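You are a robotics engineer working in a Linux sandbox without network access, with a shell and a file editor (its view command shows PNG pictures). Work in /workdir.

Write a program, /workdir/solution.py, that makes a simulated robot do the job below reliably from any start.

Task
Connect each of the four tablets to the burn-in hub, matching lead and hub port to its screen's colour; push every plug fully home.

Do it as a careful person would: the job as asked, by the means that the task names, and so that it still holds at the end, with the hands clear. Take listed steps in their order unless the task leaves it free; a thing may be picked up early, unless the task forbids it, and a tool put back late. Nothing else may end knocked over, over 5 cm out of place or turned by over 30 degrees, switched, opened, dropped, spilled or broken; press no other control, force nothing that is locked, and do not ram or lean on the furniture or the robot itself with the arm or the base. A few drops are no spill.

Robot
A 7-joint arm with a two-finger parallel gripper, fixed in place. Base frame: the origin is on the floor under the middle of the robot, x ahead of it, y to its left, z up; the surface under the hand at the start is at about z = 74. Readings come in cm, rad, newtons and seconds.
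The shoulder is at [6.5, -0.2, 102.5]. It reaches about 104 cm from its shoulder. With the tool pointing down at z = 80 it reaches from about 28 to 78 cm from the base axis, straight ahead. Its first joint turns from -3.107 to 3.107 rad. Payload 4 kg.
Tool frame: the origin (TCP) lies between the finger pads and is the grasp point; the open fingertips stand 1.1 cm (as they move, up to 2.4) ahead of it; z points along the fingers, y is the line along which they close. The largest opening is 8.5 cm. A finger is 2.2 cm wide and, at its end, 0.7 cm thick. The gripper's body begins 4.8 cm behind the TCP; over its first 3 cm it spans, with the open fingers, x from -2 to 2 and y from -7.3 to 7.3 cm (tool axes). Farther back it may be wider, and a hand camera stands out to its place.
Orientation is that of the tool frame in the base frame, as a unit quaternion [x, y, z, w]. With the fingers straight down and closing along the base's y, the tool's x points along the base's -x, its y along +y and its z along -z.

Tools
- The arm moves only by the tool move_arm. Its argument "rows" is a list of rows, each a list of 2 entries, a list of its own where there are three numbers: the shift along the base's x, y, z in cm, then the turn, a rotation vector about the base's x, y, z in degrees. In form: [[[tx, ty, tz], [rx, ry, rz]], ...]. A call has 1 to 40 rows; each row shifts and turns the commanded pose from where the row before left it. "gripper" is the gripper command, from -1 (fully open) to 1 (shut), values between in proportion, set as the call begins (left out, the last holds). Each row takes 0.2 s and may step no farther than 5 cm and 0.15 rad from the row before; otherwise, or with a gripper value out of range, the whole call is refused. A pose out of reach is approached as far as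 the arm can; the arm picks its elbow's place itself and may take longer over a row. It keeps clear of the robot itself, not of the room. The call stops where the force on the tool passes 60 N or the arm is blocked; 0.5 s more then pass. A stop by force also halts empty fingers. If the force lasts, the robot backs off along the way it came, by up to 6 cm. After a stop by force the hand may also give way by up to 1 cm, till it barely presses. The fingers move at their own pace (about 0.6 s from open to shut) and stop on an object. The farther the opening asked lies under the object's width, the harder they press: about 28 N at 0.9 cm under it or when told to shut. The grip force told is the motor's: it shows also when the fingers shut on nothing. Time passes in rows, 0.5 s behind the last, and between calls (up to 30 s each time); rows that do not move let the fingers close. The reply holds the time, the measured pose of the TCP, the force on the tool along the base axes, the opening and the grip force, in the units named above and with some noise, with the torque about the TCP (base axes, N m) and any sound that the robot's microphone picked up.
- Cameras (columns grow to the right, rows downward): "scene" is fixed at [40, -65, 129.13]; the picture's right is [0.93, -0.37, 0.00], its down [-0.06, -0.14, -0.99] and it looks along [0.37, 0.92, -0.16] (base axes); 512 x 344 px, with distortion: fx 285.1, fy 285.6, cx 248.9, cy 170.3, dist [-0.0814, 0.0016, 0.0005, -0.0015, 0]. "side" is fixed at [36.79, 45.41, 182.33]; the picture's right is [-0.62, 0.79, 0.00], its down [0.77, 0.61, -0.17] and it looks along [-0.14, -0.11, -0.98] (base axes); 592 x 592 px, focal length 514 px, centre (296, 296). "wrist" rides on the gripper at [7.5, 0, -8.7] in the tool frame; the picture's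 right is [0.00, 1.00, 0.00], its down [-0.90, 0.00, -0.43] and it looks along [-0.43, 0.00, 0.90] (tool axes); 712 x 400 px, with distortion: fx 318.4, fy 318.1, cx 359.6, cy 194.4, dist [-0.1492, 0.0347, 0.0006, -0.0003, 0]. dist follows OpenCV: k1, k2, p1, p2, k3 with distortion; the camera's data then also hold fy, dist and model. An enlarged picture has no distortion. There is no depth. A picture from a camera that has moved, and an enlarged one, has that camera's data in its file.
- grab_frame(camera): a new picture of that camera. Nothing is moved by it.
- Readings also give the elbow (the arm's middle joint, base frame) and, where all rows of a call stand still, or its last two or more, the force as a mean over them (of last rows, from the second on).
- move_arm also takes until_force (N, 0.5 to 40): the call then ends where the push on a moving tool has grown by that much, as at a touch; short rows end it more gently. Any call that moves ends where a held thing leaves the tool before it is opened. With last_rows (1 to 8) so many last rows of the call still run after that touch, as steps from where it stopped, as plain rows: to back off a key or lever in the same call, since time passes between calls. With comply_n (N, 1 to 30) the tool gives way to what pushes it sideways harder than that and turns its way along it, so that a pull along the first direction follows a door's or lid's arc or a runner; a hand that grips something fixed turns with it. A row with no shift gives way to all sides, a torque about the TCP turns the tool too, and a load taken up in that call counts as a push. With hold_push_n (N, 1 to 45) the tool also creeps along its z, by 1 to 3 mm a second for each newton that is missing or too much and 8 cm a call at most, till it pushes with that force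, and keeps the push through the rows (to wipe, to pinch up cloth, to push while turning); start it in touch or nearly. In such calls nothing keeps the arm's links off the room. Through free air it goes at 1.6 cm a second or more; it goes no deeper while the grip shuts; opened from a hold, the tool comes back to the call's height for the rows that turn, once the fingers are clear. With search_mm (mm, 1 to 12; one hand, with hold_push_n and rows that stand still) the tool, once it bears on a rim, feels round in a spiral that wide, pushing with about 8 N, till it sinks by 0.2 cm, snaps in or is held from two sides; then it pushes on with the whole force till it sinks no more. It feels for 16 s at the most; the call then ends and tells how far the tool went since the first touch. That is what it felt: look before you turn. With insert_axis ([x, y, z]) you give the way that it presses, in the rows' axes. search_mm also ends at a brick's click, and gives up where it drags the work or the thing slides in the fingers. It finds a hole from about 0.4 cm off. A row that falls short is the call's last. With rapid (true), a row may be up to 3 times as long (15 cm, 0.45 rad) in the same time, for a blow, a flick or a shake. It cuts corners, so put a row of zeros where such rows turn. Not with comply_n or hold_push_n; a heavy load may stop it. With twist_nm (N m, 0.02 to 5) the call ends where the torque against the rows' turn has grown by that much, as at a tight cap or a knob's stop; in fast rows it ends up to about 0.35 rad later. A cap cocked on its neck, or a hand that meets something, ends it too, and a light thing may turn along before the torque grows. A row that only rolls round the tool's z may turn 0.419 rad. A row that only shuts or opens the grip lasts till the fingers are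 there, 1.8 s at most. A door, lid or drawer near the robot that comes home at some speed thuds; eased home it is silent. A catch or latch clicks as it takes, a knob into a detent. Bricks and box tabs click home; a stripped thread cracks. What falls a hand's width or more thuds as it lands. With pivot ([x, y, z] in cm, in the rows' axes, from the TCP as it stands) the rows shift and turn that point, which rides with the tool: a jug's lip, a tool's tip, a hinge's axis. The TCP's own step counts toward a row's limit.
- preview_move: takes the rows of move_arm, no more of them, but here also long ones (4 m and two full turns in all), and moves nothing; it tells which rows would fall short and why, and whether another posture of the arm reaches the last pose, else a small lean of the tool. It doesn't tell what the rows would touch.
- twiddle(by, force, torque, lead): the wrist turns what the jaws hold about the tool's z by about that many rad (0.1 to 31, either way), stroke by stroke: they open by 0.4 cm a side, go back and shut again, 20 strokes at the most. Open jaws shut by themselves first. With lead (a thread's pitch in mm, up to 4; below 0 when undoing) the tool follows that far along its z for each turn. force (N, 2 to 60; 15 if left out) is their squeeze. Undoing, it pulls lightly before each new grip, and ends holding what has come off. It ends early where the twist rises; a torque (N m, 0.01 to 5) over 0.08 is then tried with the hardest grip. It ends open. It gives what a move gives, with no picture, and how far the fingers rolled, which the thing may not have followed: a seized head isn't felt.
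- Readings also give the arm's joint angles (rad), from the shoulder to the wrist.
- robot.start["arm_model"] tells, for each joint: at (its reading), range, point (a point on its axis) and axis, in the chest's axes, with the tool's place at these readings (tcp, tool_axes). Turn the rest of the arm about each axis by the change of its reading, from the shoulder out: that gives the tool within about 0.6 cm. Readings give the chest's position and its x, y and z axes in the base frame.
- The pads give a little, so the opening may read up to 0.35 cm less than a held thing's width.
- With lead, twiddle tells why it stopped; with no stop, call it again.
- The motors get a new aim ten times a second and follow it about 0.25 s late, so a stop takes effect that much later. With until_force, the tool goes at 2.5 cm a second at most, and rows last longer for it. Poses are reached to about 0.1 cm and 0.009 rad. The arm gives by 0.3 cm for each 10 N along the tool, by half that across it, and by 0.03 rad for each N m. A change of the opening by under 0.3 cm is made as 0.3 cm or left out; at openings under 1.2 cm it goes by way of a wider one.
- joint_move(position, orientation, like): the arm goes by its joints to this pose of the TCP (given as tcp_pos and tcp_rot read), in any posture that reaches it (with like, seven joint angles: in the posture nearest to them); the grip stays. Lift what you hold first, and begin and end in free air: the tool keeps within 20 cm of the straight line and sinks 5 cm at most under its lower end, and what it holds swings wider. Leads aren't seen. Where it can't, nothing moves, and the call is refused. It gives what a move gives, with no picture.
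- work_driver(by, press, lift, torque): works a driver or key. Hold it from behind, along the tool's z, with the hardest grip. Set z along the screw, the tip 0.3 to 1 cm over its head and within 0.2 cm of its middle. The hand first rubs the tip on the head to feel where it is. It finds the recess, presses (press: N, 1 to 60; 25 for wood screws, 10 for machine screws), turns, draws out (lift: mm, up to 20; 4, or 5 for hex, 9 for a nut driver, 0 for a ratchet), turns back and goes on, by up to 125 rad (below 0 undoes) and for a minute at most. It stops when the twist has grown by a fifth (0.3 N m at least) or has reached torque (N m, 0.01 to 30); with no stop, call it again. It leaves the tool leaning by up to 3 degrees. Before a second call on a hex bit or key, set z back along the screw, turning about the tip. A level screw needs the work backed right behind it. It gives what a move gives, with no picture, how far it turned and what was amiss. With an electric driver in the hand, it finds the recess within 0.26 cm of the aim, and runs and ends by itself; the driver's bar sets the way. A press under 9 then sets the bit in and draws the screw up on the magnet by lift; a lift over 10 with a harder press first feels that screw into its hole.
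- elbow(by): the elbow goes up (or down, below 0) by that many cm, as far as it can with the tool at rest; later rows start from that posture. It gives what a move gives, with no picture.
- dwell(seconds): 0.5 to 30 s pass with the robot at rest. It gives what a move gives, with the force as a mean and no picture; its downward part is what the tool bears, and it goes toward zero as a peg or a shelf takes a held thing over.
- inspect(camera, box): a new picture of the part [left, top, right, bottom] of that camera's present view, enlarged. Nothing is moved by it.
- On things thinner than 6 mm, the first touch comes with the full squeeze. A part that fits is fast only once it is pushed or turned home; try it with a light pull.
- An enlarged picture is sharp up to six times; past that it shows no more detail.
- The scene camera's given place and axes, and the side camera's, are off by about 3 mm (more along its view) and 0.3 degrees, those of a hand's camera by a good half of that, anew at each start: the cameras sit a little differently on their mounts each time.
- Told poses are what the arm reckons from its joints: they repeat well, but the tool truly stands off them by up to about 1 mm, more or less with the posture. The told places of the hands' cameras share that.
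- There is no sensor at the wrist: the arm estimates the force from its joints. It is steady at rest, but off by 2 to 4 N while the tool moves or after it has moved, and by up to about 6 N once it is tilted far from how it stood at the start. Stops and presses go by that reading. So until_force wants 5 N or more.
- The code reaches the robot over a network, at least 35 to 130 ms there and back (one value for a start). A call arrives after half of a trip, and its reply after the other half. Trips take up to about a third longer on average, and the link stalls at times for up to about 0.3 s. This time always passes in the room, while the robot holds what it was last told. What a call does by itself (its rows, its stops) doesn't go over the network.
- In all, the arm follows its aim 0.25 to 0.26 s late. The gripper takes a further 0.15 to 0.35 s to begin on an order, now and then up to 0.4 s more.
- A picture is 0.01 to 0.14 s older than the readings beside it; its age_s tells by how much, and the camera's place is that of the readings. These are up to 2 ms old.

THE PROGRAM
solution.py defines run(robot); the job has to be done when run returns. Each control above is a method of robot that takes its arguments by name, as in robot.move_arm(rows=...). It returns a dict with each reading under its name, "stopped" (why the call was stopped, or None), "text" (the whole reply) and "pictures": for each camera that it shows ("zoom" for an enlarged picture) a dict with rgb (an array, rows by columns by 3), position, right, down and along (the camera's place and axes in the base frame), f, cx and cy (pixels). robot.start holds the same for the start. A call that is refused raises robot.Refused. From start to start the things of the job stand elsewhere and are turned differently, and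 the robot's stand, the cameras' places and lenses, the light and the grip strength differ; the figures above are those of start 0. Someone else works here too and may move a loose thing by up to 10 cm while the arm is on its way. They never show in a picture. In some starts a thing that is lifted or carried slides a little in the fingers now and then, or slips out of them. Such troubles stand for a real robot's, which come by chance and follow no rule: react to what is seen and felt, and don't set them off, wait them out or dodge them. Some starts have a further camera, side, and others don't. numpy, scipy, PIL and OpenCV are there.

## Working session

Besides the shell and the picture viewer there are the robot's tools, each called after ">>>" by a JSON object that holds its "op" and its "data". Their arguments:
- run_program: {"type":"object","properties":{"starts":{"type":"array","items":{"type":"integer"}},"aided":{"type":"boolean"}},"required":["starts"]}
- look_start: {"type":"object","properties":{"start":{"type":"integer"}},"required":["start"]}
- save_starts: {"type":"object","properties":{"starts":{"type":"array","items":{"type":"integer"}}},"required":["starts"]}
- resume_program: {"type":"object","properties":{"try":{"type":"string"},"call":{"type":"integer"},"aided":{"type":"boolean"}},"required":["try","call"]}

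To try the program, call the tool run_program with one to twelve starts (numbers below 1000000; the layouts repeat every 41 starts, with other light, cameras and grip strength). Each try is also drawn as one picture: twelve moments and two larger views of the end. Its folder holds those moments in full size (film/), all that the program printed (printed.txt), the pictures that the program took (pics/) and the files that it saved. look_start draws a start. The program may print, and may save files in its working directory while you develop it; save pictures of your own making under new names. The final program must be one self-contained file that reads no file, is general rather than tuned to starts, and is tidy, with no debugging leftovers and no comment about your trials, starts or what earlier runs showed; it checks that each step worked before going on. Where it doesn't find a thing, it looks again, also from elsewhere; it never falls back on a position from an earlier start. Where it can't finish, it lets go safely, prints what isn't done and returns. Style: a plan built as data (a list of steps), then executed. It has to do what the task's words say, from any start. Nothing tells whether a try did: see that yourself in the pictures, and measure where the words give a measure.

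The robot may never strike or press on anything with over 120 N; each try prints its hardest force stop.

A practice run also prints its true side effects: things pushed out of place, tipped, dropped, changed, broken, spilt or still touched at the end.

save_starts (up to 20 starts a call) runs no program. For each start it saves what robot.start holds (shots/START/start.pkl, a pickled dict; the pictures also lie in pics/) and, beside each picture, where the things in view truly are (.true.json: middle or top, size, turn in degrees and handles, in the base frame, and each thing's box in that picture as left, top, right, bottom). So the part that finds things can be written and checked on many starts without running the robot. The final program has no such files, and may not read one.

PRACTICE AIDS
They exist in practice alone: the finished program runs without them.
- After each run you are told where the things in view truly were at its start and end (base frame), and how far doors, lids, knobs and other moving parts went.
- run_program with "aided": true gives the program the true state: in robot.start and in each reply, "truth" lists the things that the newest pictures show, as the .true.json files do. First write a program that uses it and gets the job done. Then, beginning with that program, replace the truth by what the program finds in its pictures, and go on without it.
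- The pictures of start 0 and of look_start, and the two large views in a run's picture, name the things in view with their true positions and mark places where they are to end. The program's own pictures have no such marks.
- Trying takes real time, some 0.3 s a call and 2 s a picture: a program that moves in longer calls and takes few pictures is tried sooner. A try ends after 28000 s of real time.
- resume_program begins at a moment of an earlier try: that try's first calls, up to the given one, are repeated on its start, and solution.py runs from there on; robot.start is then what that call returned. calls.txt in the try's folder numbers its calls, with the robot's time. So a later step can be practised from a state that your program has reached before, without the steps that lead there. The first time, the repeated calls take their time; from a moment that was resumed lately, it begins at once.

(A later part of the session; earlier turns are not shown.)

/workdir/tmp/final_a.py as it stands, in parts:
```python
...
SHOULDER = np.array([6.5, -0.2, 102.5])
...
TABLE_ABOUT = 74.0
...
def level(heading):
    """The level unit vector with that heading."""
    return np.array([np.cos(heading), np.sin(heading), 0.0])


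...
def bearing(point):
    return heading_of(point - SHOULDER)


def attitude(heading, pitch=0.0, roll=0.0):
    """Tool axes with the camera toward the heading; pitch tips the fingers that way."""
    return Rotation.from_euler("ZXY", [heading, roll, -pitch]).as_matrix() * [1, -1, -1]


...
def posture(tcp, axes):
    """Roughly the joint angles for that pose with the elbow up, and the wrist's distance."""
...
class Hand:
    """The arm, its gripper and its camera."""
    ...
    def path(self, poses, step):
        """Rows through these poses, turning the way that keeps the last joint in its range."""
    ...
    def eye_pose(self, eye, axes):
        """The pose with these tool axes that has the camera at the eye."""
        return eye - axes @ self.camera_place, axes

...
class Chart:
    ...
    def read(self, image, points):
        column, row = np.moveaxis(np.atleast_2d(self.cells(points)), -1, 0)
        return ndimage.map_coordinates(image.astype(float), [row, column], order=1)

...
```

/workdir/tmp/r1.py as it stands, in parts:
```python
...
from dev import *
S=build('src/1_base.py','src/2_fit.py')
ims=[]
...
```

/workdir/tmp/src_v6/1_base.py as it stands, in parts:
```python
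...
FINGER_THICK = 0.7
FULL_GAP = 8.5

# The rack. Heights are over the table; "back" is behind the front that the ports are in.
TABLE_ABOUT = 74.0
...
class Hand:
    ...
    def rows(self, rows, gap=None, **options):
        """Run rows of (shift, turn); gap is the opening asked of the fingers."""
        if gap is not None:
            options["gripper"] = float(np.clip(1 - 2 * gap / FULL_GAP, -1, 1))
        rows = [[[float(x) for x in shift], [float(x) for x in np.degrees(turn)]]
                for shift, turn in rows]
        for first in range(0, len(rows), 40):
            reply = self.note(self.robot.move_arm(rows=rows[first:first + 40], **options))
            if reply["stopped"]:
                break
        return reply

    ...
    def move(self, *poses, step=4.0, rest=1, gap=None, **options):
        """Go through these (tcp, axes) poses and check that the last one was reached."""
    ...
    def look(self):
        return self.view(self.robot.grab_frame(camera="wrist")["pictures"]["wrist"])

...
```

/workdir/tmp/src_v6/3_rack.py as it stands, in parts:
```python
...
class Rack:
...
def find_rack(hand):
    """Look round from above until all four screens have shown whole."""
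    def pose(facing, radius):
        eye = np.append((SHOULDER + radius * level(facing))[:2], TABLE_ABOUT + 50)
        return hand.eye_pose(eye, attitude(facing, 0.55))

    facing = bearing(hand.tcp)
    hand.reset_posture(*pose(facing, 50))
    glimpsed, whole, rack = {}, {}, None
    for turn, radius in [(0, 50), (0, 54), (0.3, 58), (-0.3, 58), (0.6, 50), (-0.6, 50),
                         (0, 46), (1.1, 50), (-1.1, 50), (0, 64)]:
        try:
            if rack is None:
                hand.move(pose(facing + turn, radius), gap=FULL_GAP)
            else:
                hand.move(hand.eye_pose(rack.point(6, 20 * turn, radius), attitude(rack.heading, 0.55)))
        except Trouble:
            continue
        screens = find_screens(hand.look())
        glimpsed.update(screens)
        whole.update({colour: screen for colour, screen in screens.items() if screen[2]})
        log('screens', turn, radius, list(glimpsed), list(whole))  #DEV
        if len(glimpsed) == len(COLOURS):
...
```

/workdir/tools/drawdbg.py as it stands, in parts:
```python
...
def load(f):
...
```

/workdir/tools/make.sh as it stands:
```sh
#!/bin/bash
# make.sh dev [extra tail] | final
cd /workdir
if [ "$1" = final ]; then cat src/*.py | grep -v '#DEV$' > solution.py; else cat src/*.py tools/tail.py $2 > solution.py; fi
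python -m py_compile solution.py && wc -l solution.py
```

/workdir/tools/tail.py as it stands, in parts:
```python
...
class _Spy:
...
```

View /workdir/runs/030_start311/film.png

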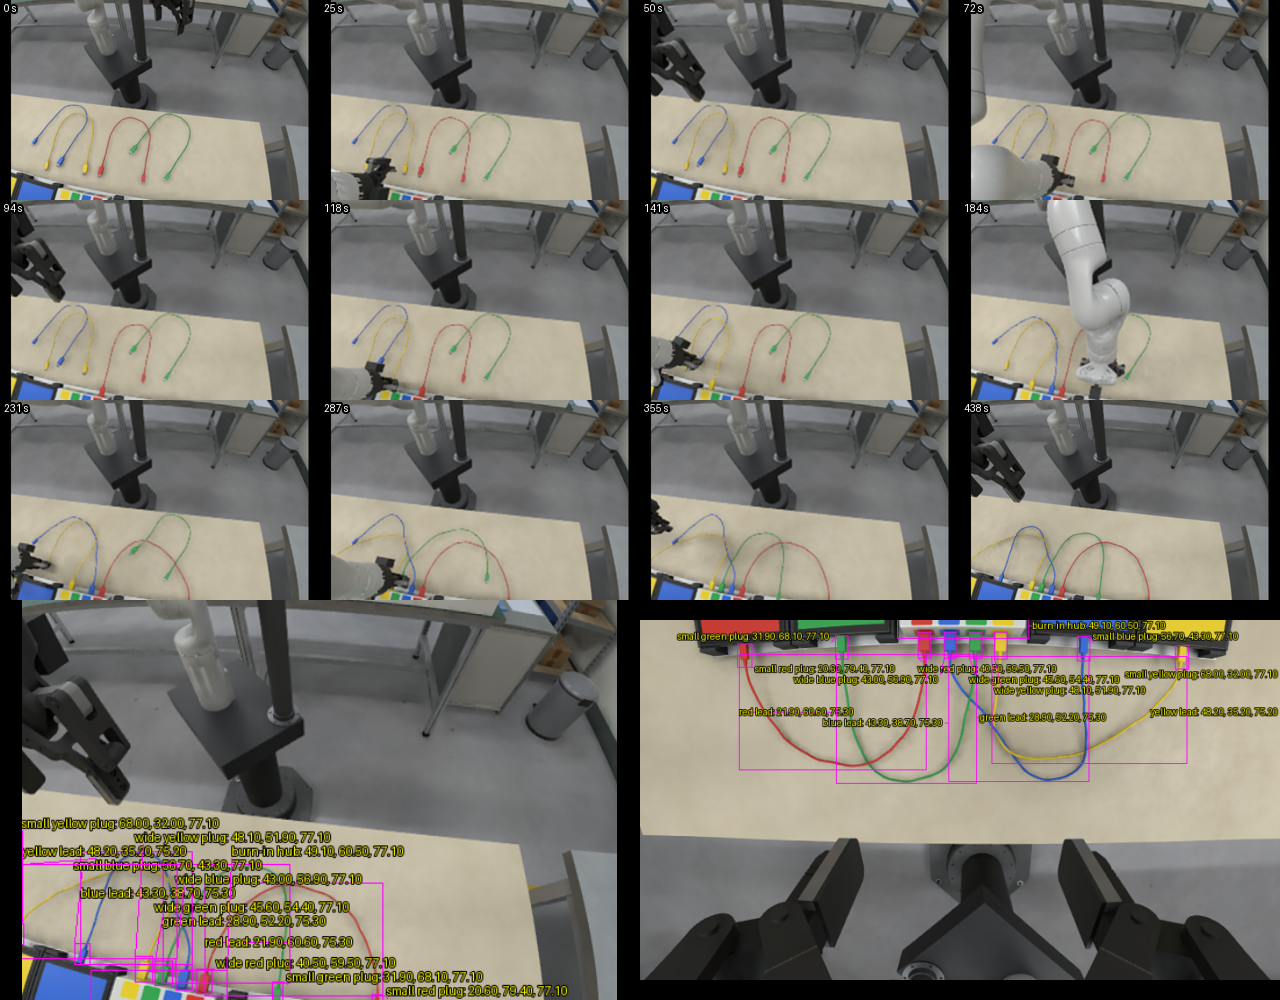

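```bash
cd /workdir && grep -h 'joint_move refused' runs/*/log.txt | cut -c1-260 | sort | uniq | head; grep -l 'joint_move refused' runs/*/log.txt | tr '\n' ' '; echo; grep -l "near the robot" runs/*/log.txt runs/*/printed.txt | tr '\n' ' '; echo; python - <<'EOF'
import pickle,glob,numpy as np
rows={}
for f in sorted(glob.glob('/workdir/shots/*/start.pkl')):
    n=int(f.split('/')[-2]); s=pickle.load(open(f,'rb')); t=np.array(s['tcp_pos'])
    rows.setdefault(n%41,[]).append((n,round(np.degrees(np.arctan2(t[1]+.2,t[0]-6.5))),round(np.hypot(t[0]-6.5,t[1]+.2)),round(t[2])))
for k in sorted(rows): print(k,rows[k][0],end='; ')
EOF
cat > tmp/probe.py <<'EOF'

def run(robot):
    hand = Hand(robot)
    print(hand.tcp, hand.joints)
    for deg in (105, 95, 85, 75):
        for radius in (50, 54, 58):
            facing = np.radians(deg)
            eye = np.append((SHOULDER + radius * level(facing))[:2], TABLE_ABOUT + 50)
            tcp, axes = hand.eye_pose(eye, attitude(facing, 0.55))
            rows = [[[float(x) for x in s], [float(x) for x in np.degrees(t)]] for s, t in hand.path([(tcp, axes)], 4.0)]
            r = robot.preview_move(rows=rows[:40])
            print(deg, radius, len(rows), round(posture(tcp, axes)[1], 1), r['text'][:200], [k for k in r if deg == 105 and radius == 50])
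    facing = bearing(hand.tcp)
    eye = np.append((SHOULDER + 50 * level(facing))[:2], TABLE_ABOUT + 50)
    tcp, axes = hand.eye_pose(eye, attitude(facing, 0.55))
    try:
        print(robot.joint_move(position=tcp.tolist(), orientation=Rotation.from_matrix(axes).as_quat().tolist(), like=posture(tcp, axes)[0].tolist())['text'][:200])
    except robot.Refused as e: print('refused', e)
EOF
tools/make.sh dev tmp/probe.py
```

```text
[  1     0] joint_move refused it found no way there; nothing moved [ 1.328  0.26  -0.66   1.611  0.162  1.325  1.131]
runs/024_start36/log.txt 
runs/027_start208/log.txt runs/029_start208/log.txt runs/030_start311/printed.txt 
0 (0, 63, 43, 102); 1 (1, 37, 49, 102); 2 (125, 5, 42, 101); 3 (126, 44, 38, 111); 4 (127, 2, 40, 110); 5 (128, 91, 42, 111); 6 (129, 83, 43, 100); 7 (130, 42, 41, 101); 8 (131, 12, 40, 108); 9 (132, -41, 49, 105); 10 (10, 36, 41, 110); 11 (11, 88, 37, 107); 12 (12, 27, 40, 107); 13 (13, 38, 49, 106); 14 (137, 100, 38, 106); 15 (138, 93, 46, 103); 16 (139, 84, 45, 107); 17 (140, 21, 40, 110); 18 (100, 56, 42, 102); 19 (101, 23, 40, 103); 20 (102, 51, 38, 110); 21 (103, -39, 41, 102); 22 (104, -4, 39, 111); 23 (105, 43, 43, 108); 24 (106, 101, 47, 105); 25 (107, 58, 41, 104); 26 (108, 35, 41, 111); 27 (109, 91, 46, 103); 28 (110, 84, 45, 106); 29 (111, -28, 48, 103); 30 (112, 73, 44, 105); 31 (113, 28, 40, 109); 32 (114, 22, 39, 104); 33 (115, 49, 42, 107); 34 (116, 54, 42, 104); 35 (117, 106, 48, 101); 36 (118, 104, 47, 104); 37 (119, -17, 48, 102); 38 (120, 19, 40, 102); 39 (121, 53, 42, 108); 40 (122, 2, 39, 103); 1586 solution.py
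```

>>> {"op": "run_program", "data": {"starts": [311]}}

```text
start 311: the program ran to its end; ended at 2 s after 13 calls; force stops 0; side effects: none; picture: runs/031_start311/film.png
truly, at the start (base frame, cm): red lead middle [23.1, 49.2, 74.2]; wide red plug middle [38.4, 53.1, 74.4], turned -46.0 degrees; small red plug middle [27.5, 64.3, 74.4], turned -46.0 degrees; green lead middle [9.5, 57.7, 74.3]; wide green plug middle [24.8, 53.8, 74.5], turned -74.0 degrees; small green plug middle [20.6, 68.9, 74.4], turned -75.0 degrees; blue lead middle [40.8, 27.7, 74.2]; wide blue plug middle [49.7, 41.0, 74.4], turned -60.0 degrees; small blue plug middle [56.4, 26.8, 74.4], turned -63.0 degrees; yellow lead middle [40.2, 33.5, 74.3]; wide yellow plug middle [42.7, 49.1, 74.4], turned -39.0 degrees; small yellow plug middle [54.8, 39.3, 74.4], turned -40.0 degrees
truly, at the end (base frame, cm): red lead middle [23.1, 49.2, 74.2]; wide red plug middle [38.4, 53.1, 74.4], turned -46.0 degrees; small red plug middle [27.5, 64.3, 74.4], turned -46.0 degrees; green lead middle [9.5, 57.7, 74.3]; wide green plug middle [24.8, 53.8, 74.5], turned -74.0 degrees; small green plug middle [20.6, 68.9, 74.4], turned -75.0 degrees; blue lead middle [40.8, 27.7, 74.2]; wide blue plug middle [49.7, 41.0, 74.4], turned -60.0 degrees; small blue plug middle [56.4, 26.8, 74.4], turned -63.0 degrees; yellow lead middle [40.2, 33.5, 74.3]; wide yellow plug middle [42.7, 49.1, 74.4], turned -39.0 degrees; small yellow plug middle [54.8, 39.3, 74.4], turned -40.0 degrees
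[ -3.65  37.49 104.94] [ 1.482  0.225 -0.421  1.614  0.093  1.323  1.225]
105 50 12 48.6 every row is in reach ['stopped', 'text', 'every row is in reach', 'pictures']
105 54 12 51.3 every row is in reach []
105 58 12 54.2 every row is in reach []
95 50 13 48.6 every row is in reach []
95 54 13 51.3 every row is in reach []
95 58 13 54.2 every row is in reach []
85 50 14 48.6 every row is in reach []
85 54 14 51.3 every row is in reach []
85 58 14 54.2 every row is in reach []
75 50 16 48.6 every row is in reach []
75 54 16 51.3 every row is in reach []
75 58 16 54.2 every row is in reach []
refused it found no way there; nothing moved
```

```bash
cd /workdir && cp tmp/final_a.py solution.py; grep -B4 -A6 "near the robot" runs/029_start208/log.txt | cut -c1-250; sed -n 1,8p runs/024_start36/log.txt | cut -c1-200; python - <<'EOF'
import pickle,glob,numpy as np
for n in (128,129,137,138,139,106,109,110,117,118,112,11):
    s=pickle.load(open(f'/workdir/shots/{n}/start.pkl','rb')); t=np.array(s['tcp_pos'])
    print(n,round(np.degrees(np.arctan2(t[1]+.2,t[0]-6.5))),np.round(s['joint angles'],2),np.round(s['elbow']))
EOF
for r in runs/02[479]_start*; do grep -h '^\[.*rough' $r/log.txt | head -1 | sed -E 's/.*rough \[ *([-0-9.]+) +([-0-9.]+) .*\] ([-0-9.e]+) \{.*/\1 \2 \3/' ; done | awk '{printf "%d/%d ", atan2($2+0.2,$1-6.5)*57.3, $3}'
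```

```text
[  0     0] == locate 0
[  1     2]     stopped: the arm was blocked (arm near the robot's body); the commanded pose is now the measured one
[  4     6] screens 0 50 ['red', 'green', 'blue'] ['green']
[  6     9] screens 0 54 ['red', 'green', 'blue', 'yellow'] ['green', 'blue']
[  8    10] screens 0.3 58 ['red', 'green', 'blue', 'yellow'] ['green', 'blue', 'red', 'yellow']
[  8    10] rough [44.971 49.231 77.1  ] 44.99999999999999 {'red': (33.52, np.float64(0.0)), 'green': (17.61, np.float64(0.0)), 'blue': (-17.61, np.float64(0.0)), 'yellow': (-33.52, np.float64(0.0))}
[ 14    18]   port red wide [-0.048  0.071 -0.095] -0.45 1.0 0.054
[ 16    22]   port red wide [ 0.102 -0.06  -0.02 ] -0.06 0.9 0.053
[  0     0] == locate 0
[  1     0] joint_move refused it found no way there; nothing moved [ 1.328  0.26  -0.66   1.611  0.162  1.325  1.131]
[  6     7] screens 0 50 ['red', 'green'] ['red']
[  8    10] screens 0 54 ['red', 'green', 'yellow', 'blue'] ['red']
[ 10    12] screens 0.3 58 ['red', 'green', 'yellow', 'blue'] ['red', 'yellow', 'green', 'blue']
[ 10    12] rough [41.552 52.355 77.1  ] 45.074617800328475 {'red': (33.46, np.float64(0.0)), 'green': (17.55, np.float64(0.0)), 'yellow': (-33.57, np.float64(0.0)), 'blue': (-17.45, np.float64(0.0))}
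[ 16    20]   port red wide [-0.252  0.098 -0.002] 0.04 1.0 0.053
[ 18    24]   port red wide [ 0.247 -0.073  0.004] 0.12 0.89 0.054
128 91 [ 1.62  0.25  0.06  1.36 -0.02  1.53  1.58] [  6.  10. 143.]
129 83 [ 1.4   0.34 -0.05  1.6   0.02  1.21  1.69] [  9.  14. 142.]
137 100 [ 1.69  0.18 -0.06  1.6   0.01  1.36  1.4 ] [  6.   7. 144.]
138 93 [ 1.61  0.38  0.    1.46 -0.    1.31  1.54] [  6.  15. 142.]
139 84 [ 1.54  0.33  0.12  1.39 -0.04  1.42  1.72] [  7.  14. 142.]
106 101 [ 1.63  0.39 -0.18  1.37  0.07  1.38  1.33] [  6.  16. 141.]
109 91 [ 1.55  0.37 -0.04  1.46  0.02  1.31  1.56] [  7.  15. 142.]
110 84 [ 1.4   0.34 -0.07  1.41  0.02  1.39  1.68] [  9.  14. 142.]
117 106 [ 1.65  0.44 -0.29  1.44  0.13  1.27  1.19] [  5.  18. 141.]
118 104 [ 1.61  0.42 -0.3   1.36  0.12  1.38  1.23] [  6.  17. 141.]
112 73 [ 1.24  0.31 -0.02  1.46  0.01  1.37  1.88] [ 11.  12. 143.]
11 88 [ 1.52  0.14 -0.    1.62  0.    1.38  1.62] [  7.   6. 144.]
57/45 9/0 42/44 60/45 43/45 47/45 -2/0 52/44 56/45 9/0 47/45 14/0 -2/0 60/45 3/0 52/45 47/44 51/44 57/44 56/45 -8/0 55/45 52/45 14/0 -2/0 3/0 52/44 56/45 55/45 52/45 14/0 
```

```bash
cd /workdir && python - <<'EOF'
def edit(p, pairs):
    s=open(p).read()
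    for a,b in pairs:
        assert s.count(a)==1,(p,s.count(a),a)
        s=s.replace(a,b)
    open(p,'w').write(s)
edit('src/1_base.py',[('''FULL_GAP = 8.5
''','''FULL_GAP = 8.5
LEFTMOST = 1.15             # facing farther left, the raised arm comes near the post on its stand
''')])
edit('src/3_rack.py',[('''    facing = bearing(hand.tcp)
''','''    facing = min(bearing(hand.tcp), LEFTMOST)
'''),('''                hand.move(pose(facing + turn, radius), gap=FULL_GAP)
''','''                hand.move(pose(min(facing + turn, LEFTMOST), radius), gap=FULL_GAP)
''')])
EOF
cat > tmp/probe.py <<'EOF'

def run(robot):
    hand = Hand(_Spy(robot))
    print('bearing', round(np.degrees(bearing(hand.tcp))))
    rack = find_rack(hand)
    print(open('log.txt').read()[:500], hand.joints)
EOF
tools/make.sh dev tmp/probe.py; awk '{print $1,$2,$4}' runs/030_start301/calls.txt | sed -n 45,175p | sed 's/move_arm/m/;s/inspect/i/;s/grab_frame/G/' | tr '\n' ';'
```

```text
1575 solution.py
45 46.6 i;46 47.0 i;47 51.0 m;48 51.1 i;49 52.9 m;50 55.1 m;51 56.8 m;52 59.5 m;53 62.9 m;54 63.0 G;55 64.4 m;56 64.5 i;57 64.6 G;58 66.2 m;59 67.0 m;60 67.8 m;61 68.5 m;62 69.5 m;63 70.3 m;64 71.1 m;65 71.8 m;66 72.6 m;67 73.4 m;68 74.2 m;69 74.9 m;70 75.7 m;71 76.9 m;72 78.7 m;73 80.0 m;74 81.8 m;75 81.9 G;76 82.0 i;77 84.4 m;78 84.5 i;79 84.6 i;80 84.7 i;81 84.7 i;82 84.8 i;83 84.9 i;84 85.5 i;85 85.9 i;86 89.8 m;87 89.8 i;88 92.4 m;89 92.4 i;90 92.5 i;91 92.6 i;92 92.7 i;93 92.8 i;94 92.8 i;95 93.4 i;96 97.4 m;97 97.5 i;98 99.0 m;99 101.2 m;100 103.0 m;101 105.6 m;102 114.2 m;103 114.3 G;104 115.7 m;105 115.8 i;106 115.9 G;107 117.5 m;108 118.3 m;109 119.0 m;110 119.8 m;111 120.6 m;112 121.4 m;113 122.2 m;114 122.9 m;115 123.7 m;116 124.5 m;117 125.3 m;118 126.0 m;119 127.0 m;120 128.6 m;121 130.0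 m;122 131.8 m;123 131.8 G;124 131.9 i;125 134.9 m;126 135.0 i;127 135.1 i;128 135.2 i;129 135.3 i;130 135.4 i;131 135.5 i;132 136.1 i;133 136.6 i;134 140.5 m;135 140.6 i;136 144.1 m;137 144.2 i;138 146.4 m;139 149.6 m;140 150.4 m;141 152.4 m;142 160.2 m;143 163.2 m;144 163.9 m;145 165.7 m;146 167.1 m;147 168.9 m;148 170.2 m;149 172.4 m;150 172.5 i;151 172.6 i;152 172.7 i;153 172.8 i;154 172.8 i;155 172.9 i;156 173.5 i;157 173.9 i;158 178.0 m;159 178.1 i;160 179.9 m;161 182.0 m;162 183.8 m;163 186.4 m;164 194.6 m;165 194.7 G;166 196.1 m;167 196.2 i;168 196.3 G;169 197.9 m;170 198.7 m;171 199.5 m;172 200.3 m;173 201.0 m;174 201.8 m;175 202.6 m;
```

View /workdir/runs/030_start301/film.png

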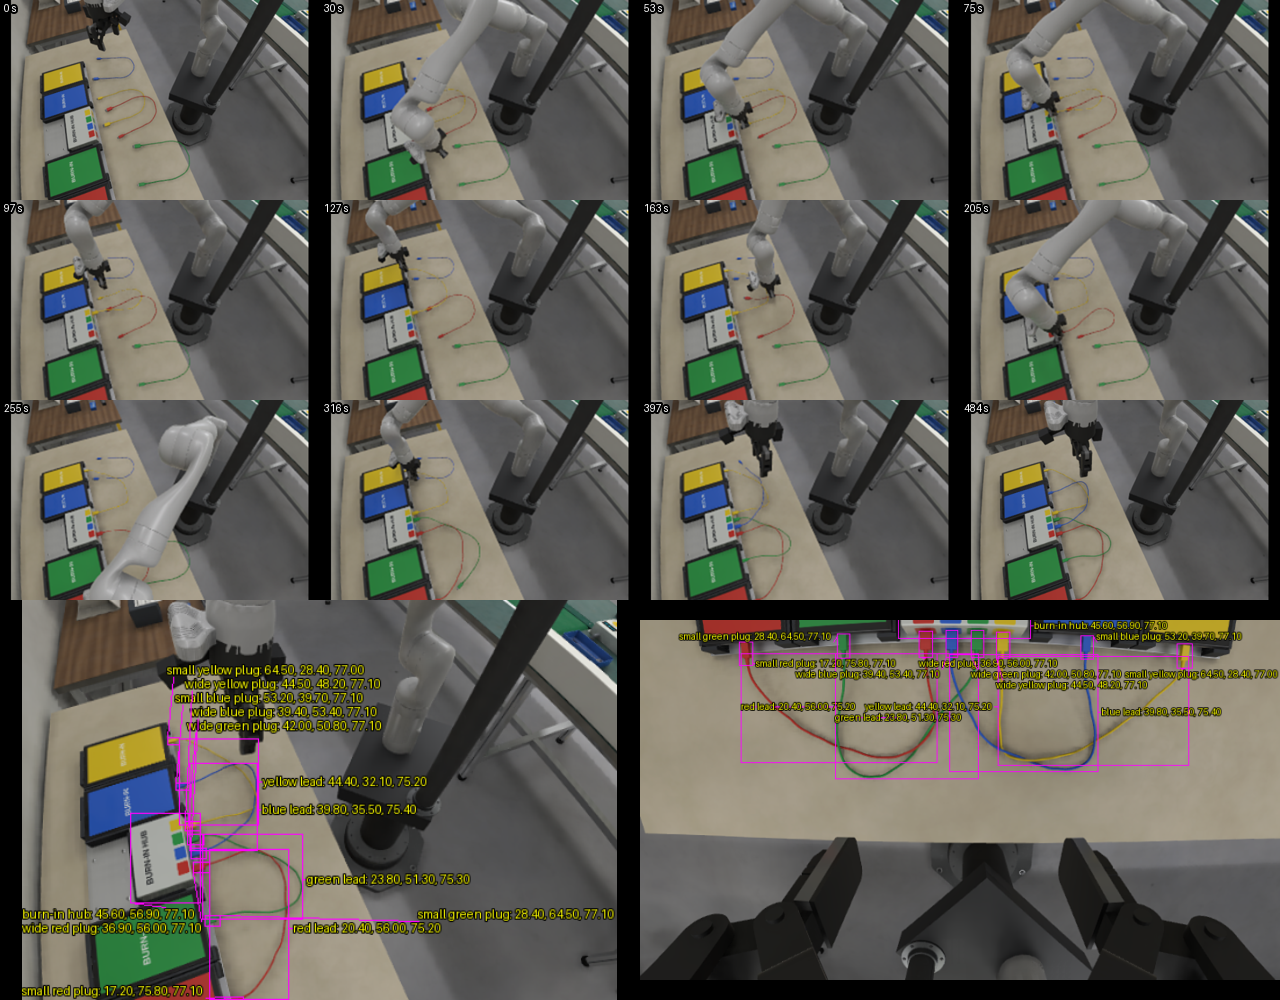

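>>> {"op": "run_program", "data": {"starts": [311,208,36,117,137]}}

```text
start 311: the program ran to its end; ended at 8 s after 6 calls; force stops 0; side effects: none; picture: runs/032_start311/film.png
truly, at the start (base frame, cm): red lead middle [23.1, 49.2, 74.2]; wide red plug middle [38.4, 53.1, 74.4], turned -46.0 degrees; small red plug middle [27.5, 64.3, 74.4], turned -46.0 degrees; green lead middle [9.5, 57.7, 74.3]; wide green plug middle [24.8, 53.8, 74.5], turned -74.0 degrees; small green plug middle [20.6, 68.9, 74.4], turned -75.0 degrees; blue lead middle [40.8, 27.7, 74.2]; wide blue plug middle [49.7, 41.0, 74.4], turned -60.0 degrees; small blue plug middle [56.4, 26.8, 74.4], turned -63.0 degrees; yellow lead middle [40.2, 33.5, 74.3]; wide yellow plug middle [42.7, 49.1, 74.4], turned -39.0 degrees; small yellow plug middle [54.8, 39.3, 74.4], turned -40.0 degrees
truly, at the end (base frame, cm): red lead middle [23.1, 49.2, 74.2]; wide red plug middle [38.4, 53.1, 74.4], turned -46.0 degrees; small red plug middle [27.5, 64.3, 74.4], turned -46.0 degrees; green lead middle [9.5, 57.7, 74.3]; wide green plug middle [24.8, 53.8, 74.5], turned -74.0 degrees; small green plug middle [20.6, 68.9, 74.4], turned -75.0 degrees; blue lead middle [40.8, 27.7, 74.2]; wide blue plug middle [49.7, 41.0, 74.4], turned -60.0 degrees; small blue plug middle [56.4, 26.8, 74.4], turned -63.0 degrees; yellow lead middle [40.2, 33.5, 74.3]; wide yellow plug middle [42.7, 49.1, 74.4], turned -39.0 degrees; small yellow plug middle [54.8, 39.3, 74.4], turned -40.0 degrees; burn-in hub middle [49.1, 60.5, 77.1], turned -45.0 degrees
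bearing 105
[  4     6] screens 0 50 ['red', 'yellow', 'green', 'blue'] ['yellow', 'blue']
[  6     8] screens 0 54 ['red', 'yellow', 'green', 'blue'] ['yellow', 'blue', 'red', 'green']
 [ 1.035  0.26   0.054  1.314  0.058  1.025 -0.133]

start 208: the program ran to its end; ended at 9 s after 6 calls; force stops 0; side effects: none; picture: runs/032_start208/film.png
truly, at the start (base frame, cm): red lead middle [15.8, 44.9, 74.2]; wide red plug middle [30.4, 41.6, 74.4], turned -78.0 degrees; small red plug middle [27.1, 56.8, 74.4], turned -78.0 degrees; green lead middle [-0.3, 56.5, 74.2]; wide green plug middle [15.2, 53.8, 74.4], turned -70.0 degrees; small green plug middle [9.9, 68.5, 74.4], turned -70.0 degrees; blue lead middle [37.4, 27.0, 74.4]; wide blue plug middle [49.4, 37.3, 74.4], turned -77.0 degrees; small blue plug middle [52.2, 21.9, 74.4], turned -79.0 degrees; yellow lead middle [36.6, 27.5, 74.2]; wide yellow plug middle [43.5, 42.4, 74.4], turned -57.0 degrees; small yellow plug middle [51.5, 29.0, 74.4], turned -57.0 degrees
truly, at the end (base frame, cm): red lead middle [15.8, 44.9, 74.2]; wide red plug middle [30.4, 41.6, 74.4], turned -78.0 degrees; small red plug middle [27.1, 56.8, 74.4], turned -78.0 degrees; green lead middle [-0.3, 56.5, 74.2]; wide green plug middle [15.2, 53.8, 74.4], turned -70.0 degrees; small green plug middle [9.9, 68.5, 74.4], turned -70.0 degrees; blue lead middle [37.4, 27.0, 74.4]; wide blue plug middle [49.4, 37.3, 74.4], turned -77.0 degrees; small blue plug middle [52.2, 21.9, 74.4], turned -79.0 degrees; yellow lead middle [36.6, 27.5, 74.2]; wide yellow plug middle [43.5, 42.4, 74.4], turned -57.0 degrees; small yellow plug middle [51.5, 29.0, 74.4], turned -57.0 degrees; burn-in hub middle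 [49.1, 53.4, 77.1], turned -45.0 degrees
bearing 86
[  4     7] screens 0 50 ['red', 'yellow', 'green', 'blue'] ['blue']
[  6     9] screens 0 54 ['red', 'yellow', 'green', 'blue'] ['blue', 'red', 'yellow', 'green']
 [ 1.112  0.161  0.22   1.445  0.003  0.99  -0.087]

start 36: the program ran to its end; ended at 8 s after 6 calls; force stops 0; side effects: none; picture: runs/032_start36/film.png
truly, at the start (base frame, cm): red lead middle [19.7, 38.1, 74.2]; wide red plug middle [35.4, 37.5, 74.4], turned -63.0 degrees; small red plug middle [28.2, 51.3, 74.4], turned -63.0 degrees; green lead middle [-5.2, 57.7, 74.1]; wide green plug middle [10.2, 54.2, 74.4], turned -73.0 degrees; small green plug middle [5.6, 69.1, 74.4], turned -73.0 degrees; blue lead middle [37.5, 22.6, 74.2]; wide blue plug middle [42.3, 37.6, 74.4], turned -47.0 degrees; small blue plug middle [52.9, 26.1, 74.4], turned -47.0 degrees; yellow lead middle [39.4, 27.9, 74.4]; wide yellow plug middle [40.1, 44.7, 74.4], turned -39.0 degrees; small yellow plug middle [52.1, 34.8, 74.4], turned -39.0 degrees
truly, at the end (base frame, cm): red lead middle [19.7, 38.1, 74.2]; wide red plug middle [35.4, 37.5, 74.4], turned -63.0 degrees; small red plug middle [28.2, 51.3, 74.4], turned -63.0 degrees; green lead middle [-5.2, 57.7, 74.1]; wide green plug middle [10.2, 54.2, 74.4], turned -73.0 degrees; small green plug middle [5.6, 69.1, 74.4], turned -73.0 degrees; blue lead middle [37.5, 22.6, 74.2]; wide blue plug middle [42.3, 37.6, 74.4], turned -47.0 degrees; small blue plug middle [52.9, 26.1, 74.4], turned -47.0 degrees; yellow lead middle [39.4, 27.9, 74.4]; wide yellow plug middle [40.1, 44.7, 74.4], turned -39.0 degrees; small yellow plug middle [52.1, 34.8, 74.4], turned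 -39.0 degrees; burn-in hub middle [45.6, 56.9, 77.1], turned -45.0 degrees
bearing 106
[  4     6] screens 0 50 ['red', 'yellow', 'green', 'blue'] ['blue']
[  6     8] screens 0 54 ['red', 'yellow', 'green', 'blue'] ['blue', 'red', 'yellow', 'green']
 [ 0.979  0.18  -0.094  1.417  0.173  1.014 -0.286]

start 117: the program ran to its end; ended at 8 s after 6 calls; force stops 0; side effects: none; picture: runs/032_start117/film.png
truly, at the start (base frame, cm): red lead middle [12.2, 48.0, 74.3]; wide red plug middle [28.2, 46.3, 74.5], turned -68.0 degrees; small red plug middle [21.4, 60.2, 74.4], turned -66.0 degrees; green lead middle [1.3, 56.7, 74.3]; wide green plug middle [11.9, 67.4, 74.4], turned -10.0 degrees; small green plug middle [-2.9, 72.6, 74.4], turned -13.0 degrees; blue lead middle [40.6, 17.8, 74.2]; wide blue plug middle [45.0, 33.0, 74.4], turned -46.0 degrees; small blue plug middle [55.9, 21.8, 74.4], turned -46.0 degrees; yellow lead middle [28.8, 39.2, 74.2]; wide yellow plug middle [31.8, 54.5, 74.4], turned -45.0 degrees; small yellow plug middle [43.6, 44.6, 74.4], turned -41.0 degrees
truly, at the end (base frame, cm): red lead middle [12.2, 48.0, 74.3]; wide red plug middle [28.2, 46.3, 74.5], turned -68.0 degrees; small red plug middle [21.4, 60.2, 74.4], turned -66.0 degrees; green lead middle [1.3, 56.7, 74.3]; wide green plug middle [11.9, 67.4, 74.4], turned -10.0 degrees; small green plug middle [-2.9, 72.6, 74.4], turned -13.0 degrees; blue lead middle [40.6, 17.8, 74.2]; wide blue plug middle [45.0, 33.0, 74.4], turned -46.0 degrees; small blue plug middle [55.9, 21.8, 74.4], turned -46.0 degrees; yellow lead middle [28.8, 39.2, 74.2]; wide yellow plug middle [31.8, 54.5, 74.4], turned -45.0 degrees; small yellow plug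 middle [43.6, 44.6, 74.4], turned -41.0 degrees; burn-in hub middle [42.1, 60.5, 77.1], turned -45.0 degrees
bearing 106
[  4     6] screens 0 50 ['red', 'yellow', 'green', 'blue'] ['yellow', 'blue']
[  6     8] screens 0 54 ['red', 'yellow', 'green', 'blue'] ['yellow', 'blue', 'red', 'green']
 [ 1.199  0.208  0.028  1.382  0.197  1.037 -0.386]

start 137: the program ran to its end; ended at 8 s after 6 calls; force stops 0; side effects: none; picture: runs/032_start137/film.png
truly, at the start (base frame, cm): red lead middle [26.0, 36.9, 74.3]; wide red plug middle [40.5, 42.9, 74.4], turned -38.0 degrees; small red plug middle [28.2, 52.5, 74.4], turned -38.0 degrees; green lead middle [3.8, 52.5, 74.2]; wide green plug middle [19.5, 53.4, 74.4], turned -57.0 degrees; small green plug middle [11.0, 66.4, 74.4], turned -57.0 degrees; blue lead middle [49.4, 16.4, 74.2]; wide blue plug middle [57.8, 29.7, 74.4], turned -62.0 degrees; small blue plug middle [65.1, 16.0, 74.4], turned -62.0 degrees; yellow lead middle [33.3, 35.0, 74.2]; wide yellow plug middle [37.2, 50.3, 74.4], turned -44.0 degrees; small yellow plug middle [48.4, 39.4, 74.4], turned -44.0 degrees
truly, at the end (base frame, cm): red lead middle [26.0, 36.9, 74.3]; wide red plug middle [40.5, 42.9, 74.4], turned -38.0 degrees; small red plug middle [28.2, 52.5, 74.4], turned -38.0 degrees; green lead middle [3.8, 52.5, 74.2]; wide green plug middle [19.5, 53.4, 74.4], turned -57.0 degrees; small green plug middle [11.0, 66.4, 74.4], turned -57.0 degrees; blue lead middle [49.4, 16.4, 74.2]; wide blue plug middle [57.8, 29.7, 74.4], turned -62.0 degrees; small blue plug middle [65.1, 16.0, 74.4], turned -62.0 degrees; yellow lead middle [33.3, 35.0, 74.2]; wide yellow plug middle [37.2, 50.3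, 74.4], turned -44.0 degrees; small yellow plug middle [48.4, 39.4, 74.4], turned -44.0 degrees; burn-in hub middle [45.6, 56.9, 77.1], turned -45.0 degrees
bearing 100
[  4     7] screens 0 50 ['red', 'yellow', 'green', 'blue'] ['blue']
[  6     8] screens 0 54 ['red', 'yellow', 'green', 'blue'] ['blue', 'red', 'yellow', 'green']
 [ 1.241  0.175  0.229  1.428  0.072  1.    -0.223]
```

```bash
cd /workdir && cp -r src tmp/src_v7 && tools/make.sh final && cp solution.py tmp/final_b.py && diff tmp/final_a.py solution.py; md5sum solution.py; awk 'length>110' solution.py | wc -l
```

```text
1504 solution.py
25a26
> LEFTMOST = 1.15             # facing farther left, the raised arm comes near the post on its stand
625c626
<     facing = bearing(hand.tcp)
---
>     facing = min(bearing(hand.tcp), LEFTMOST)
632c633
<                 hand.move(pose(facing + turn, radius), gap=FULL_GAP)
---
>                 hand.move(pose(min(facing + turn, LEFTMOST), radius), gap=FULL_GAP)
92c87c0475936689ac0146ee0254484e  solution.py
0
```

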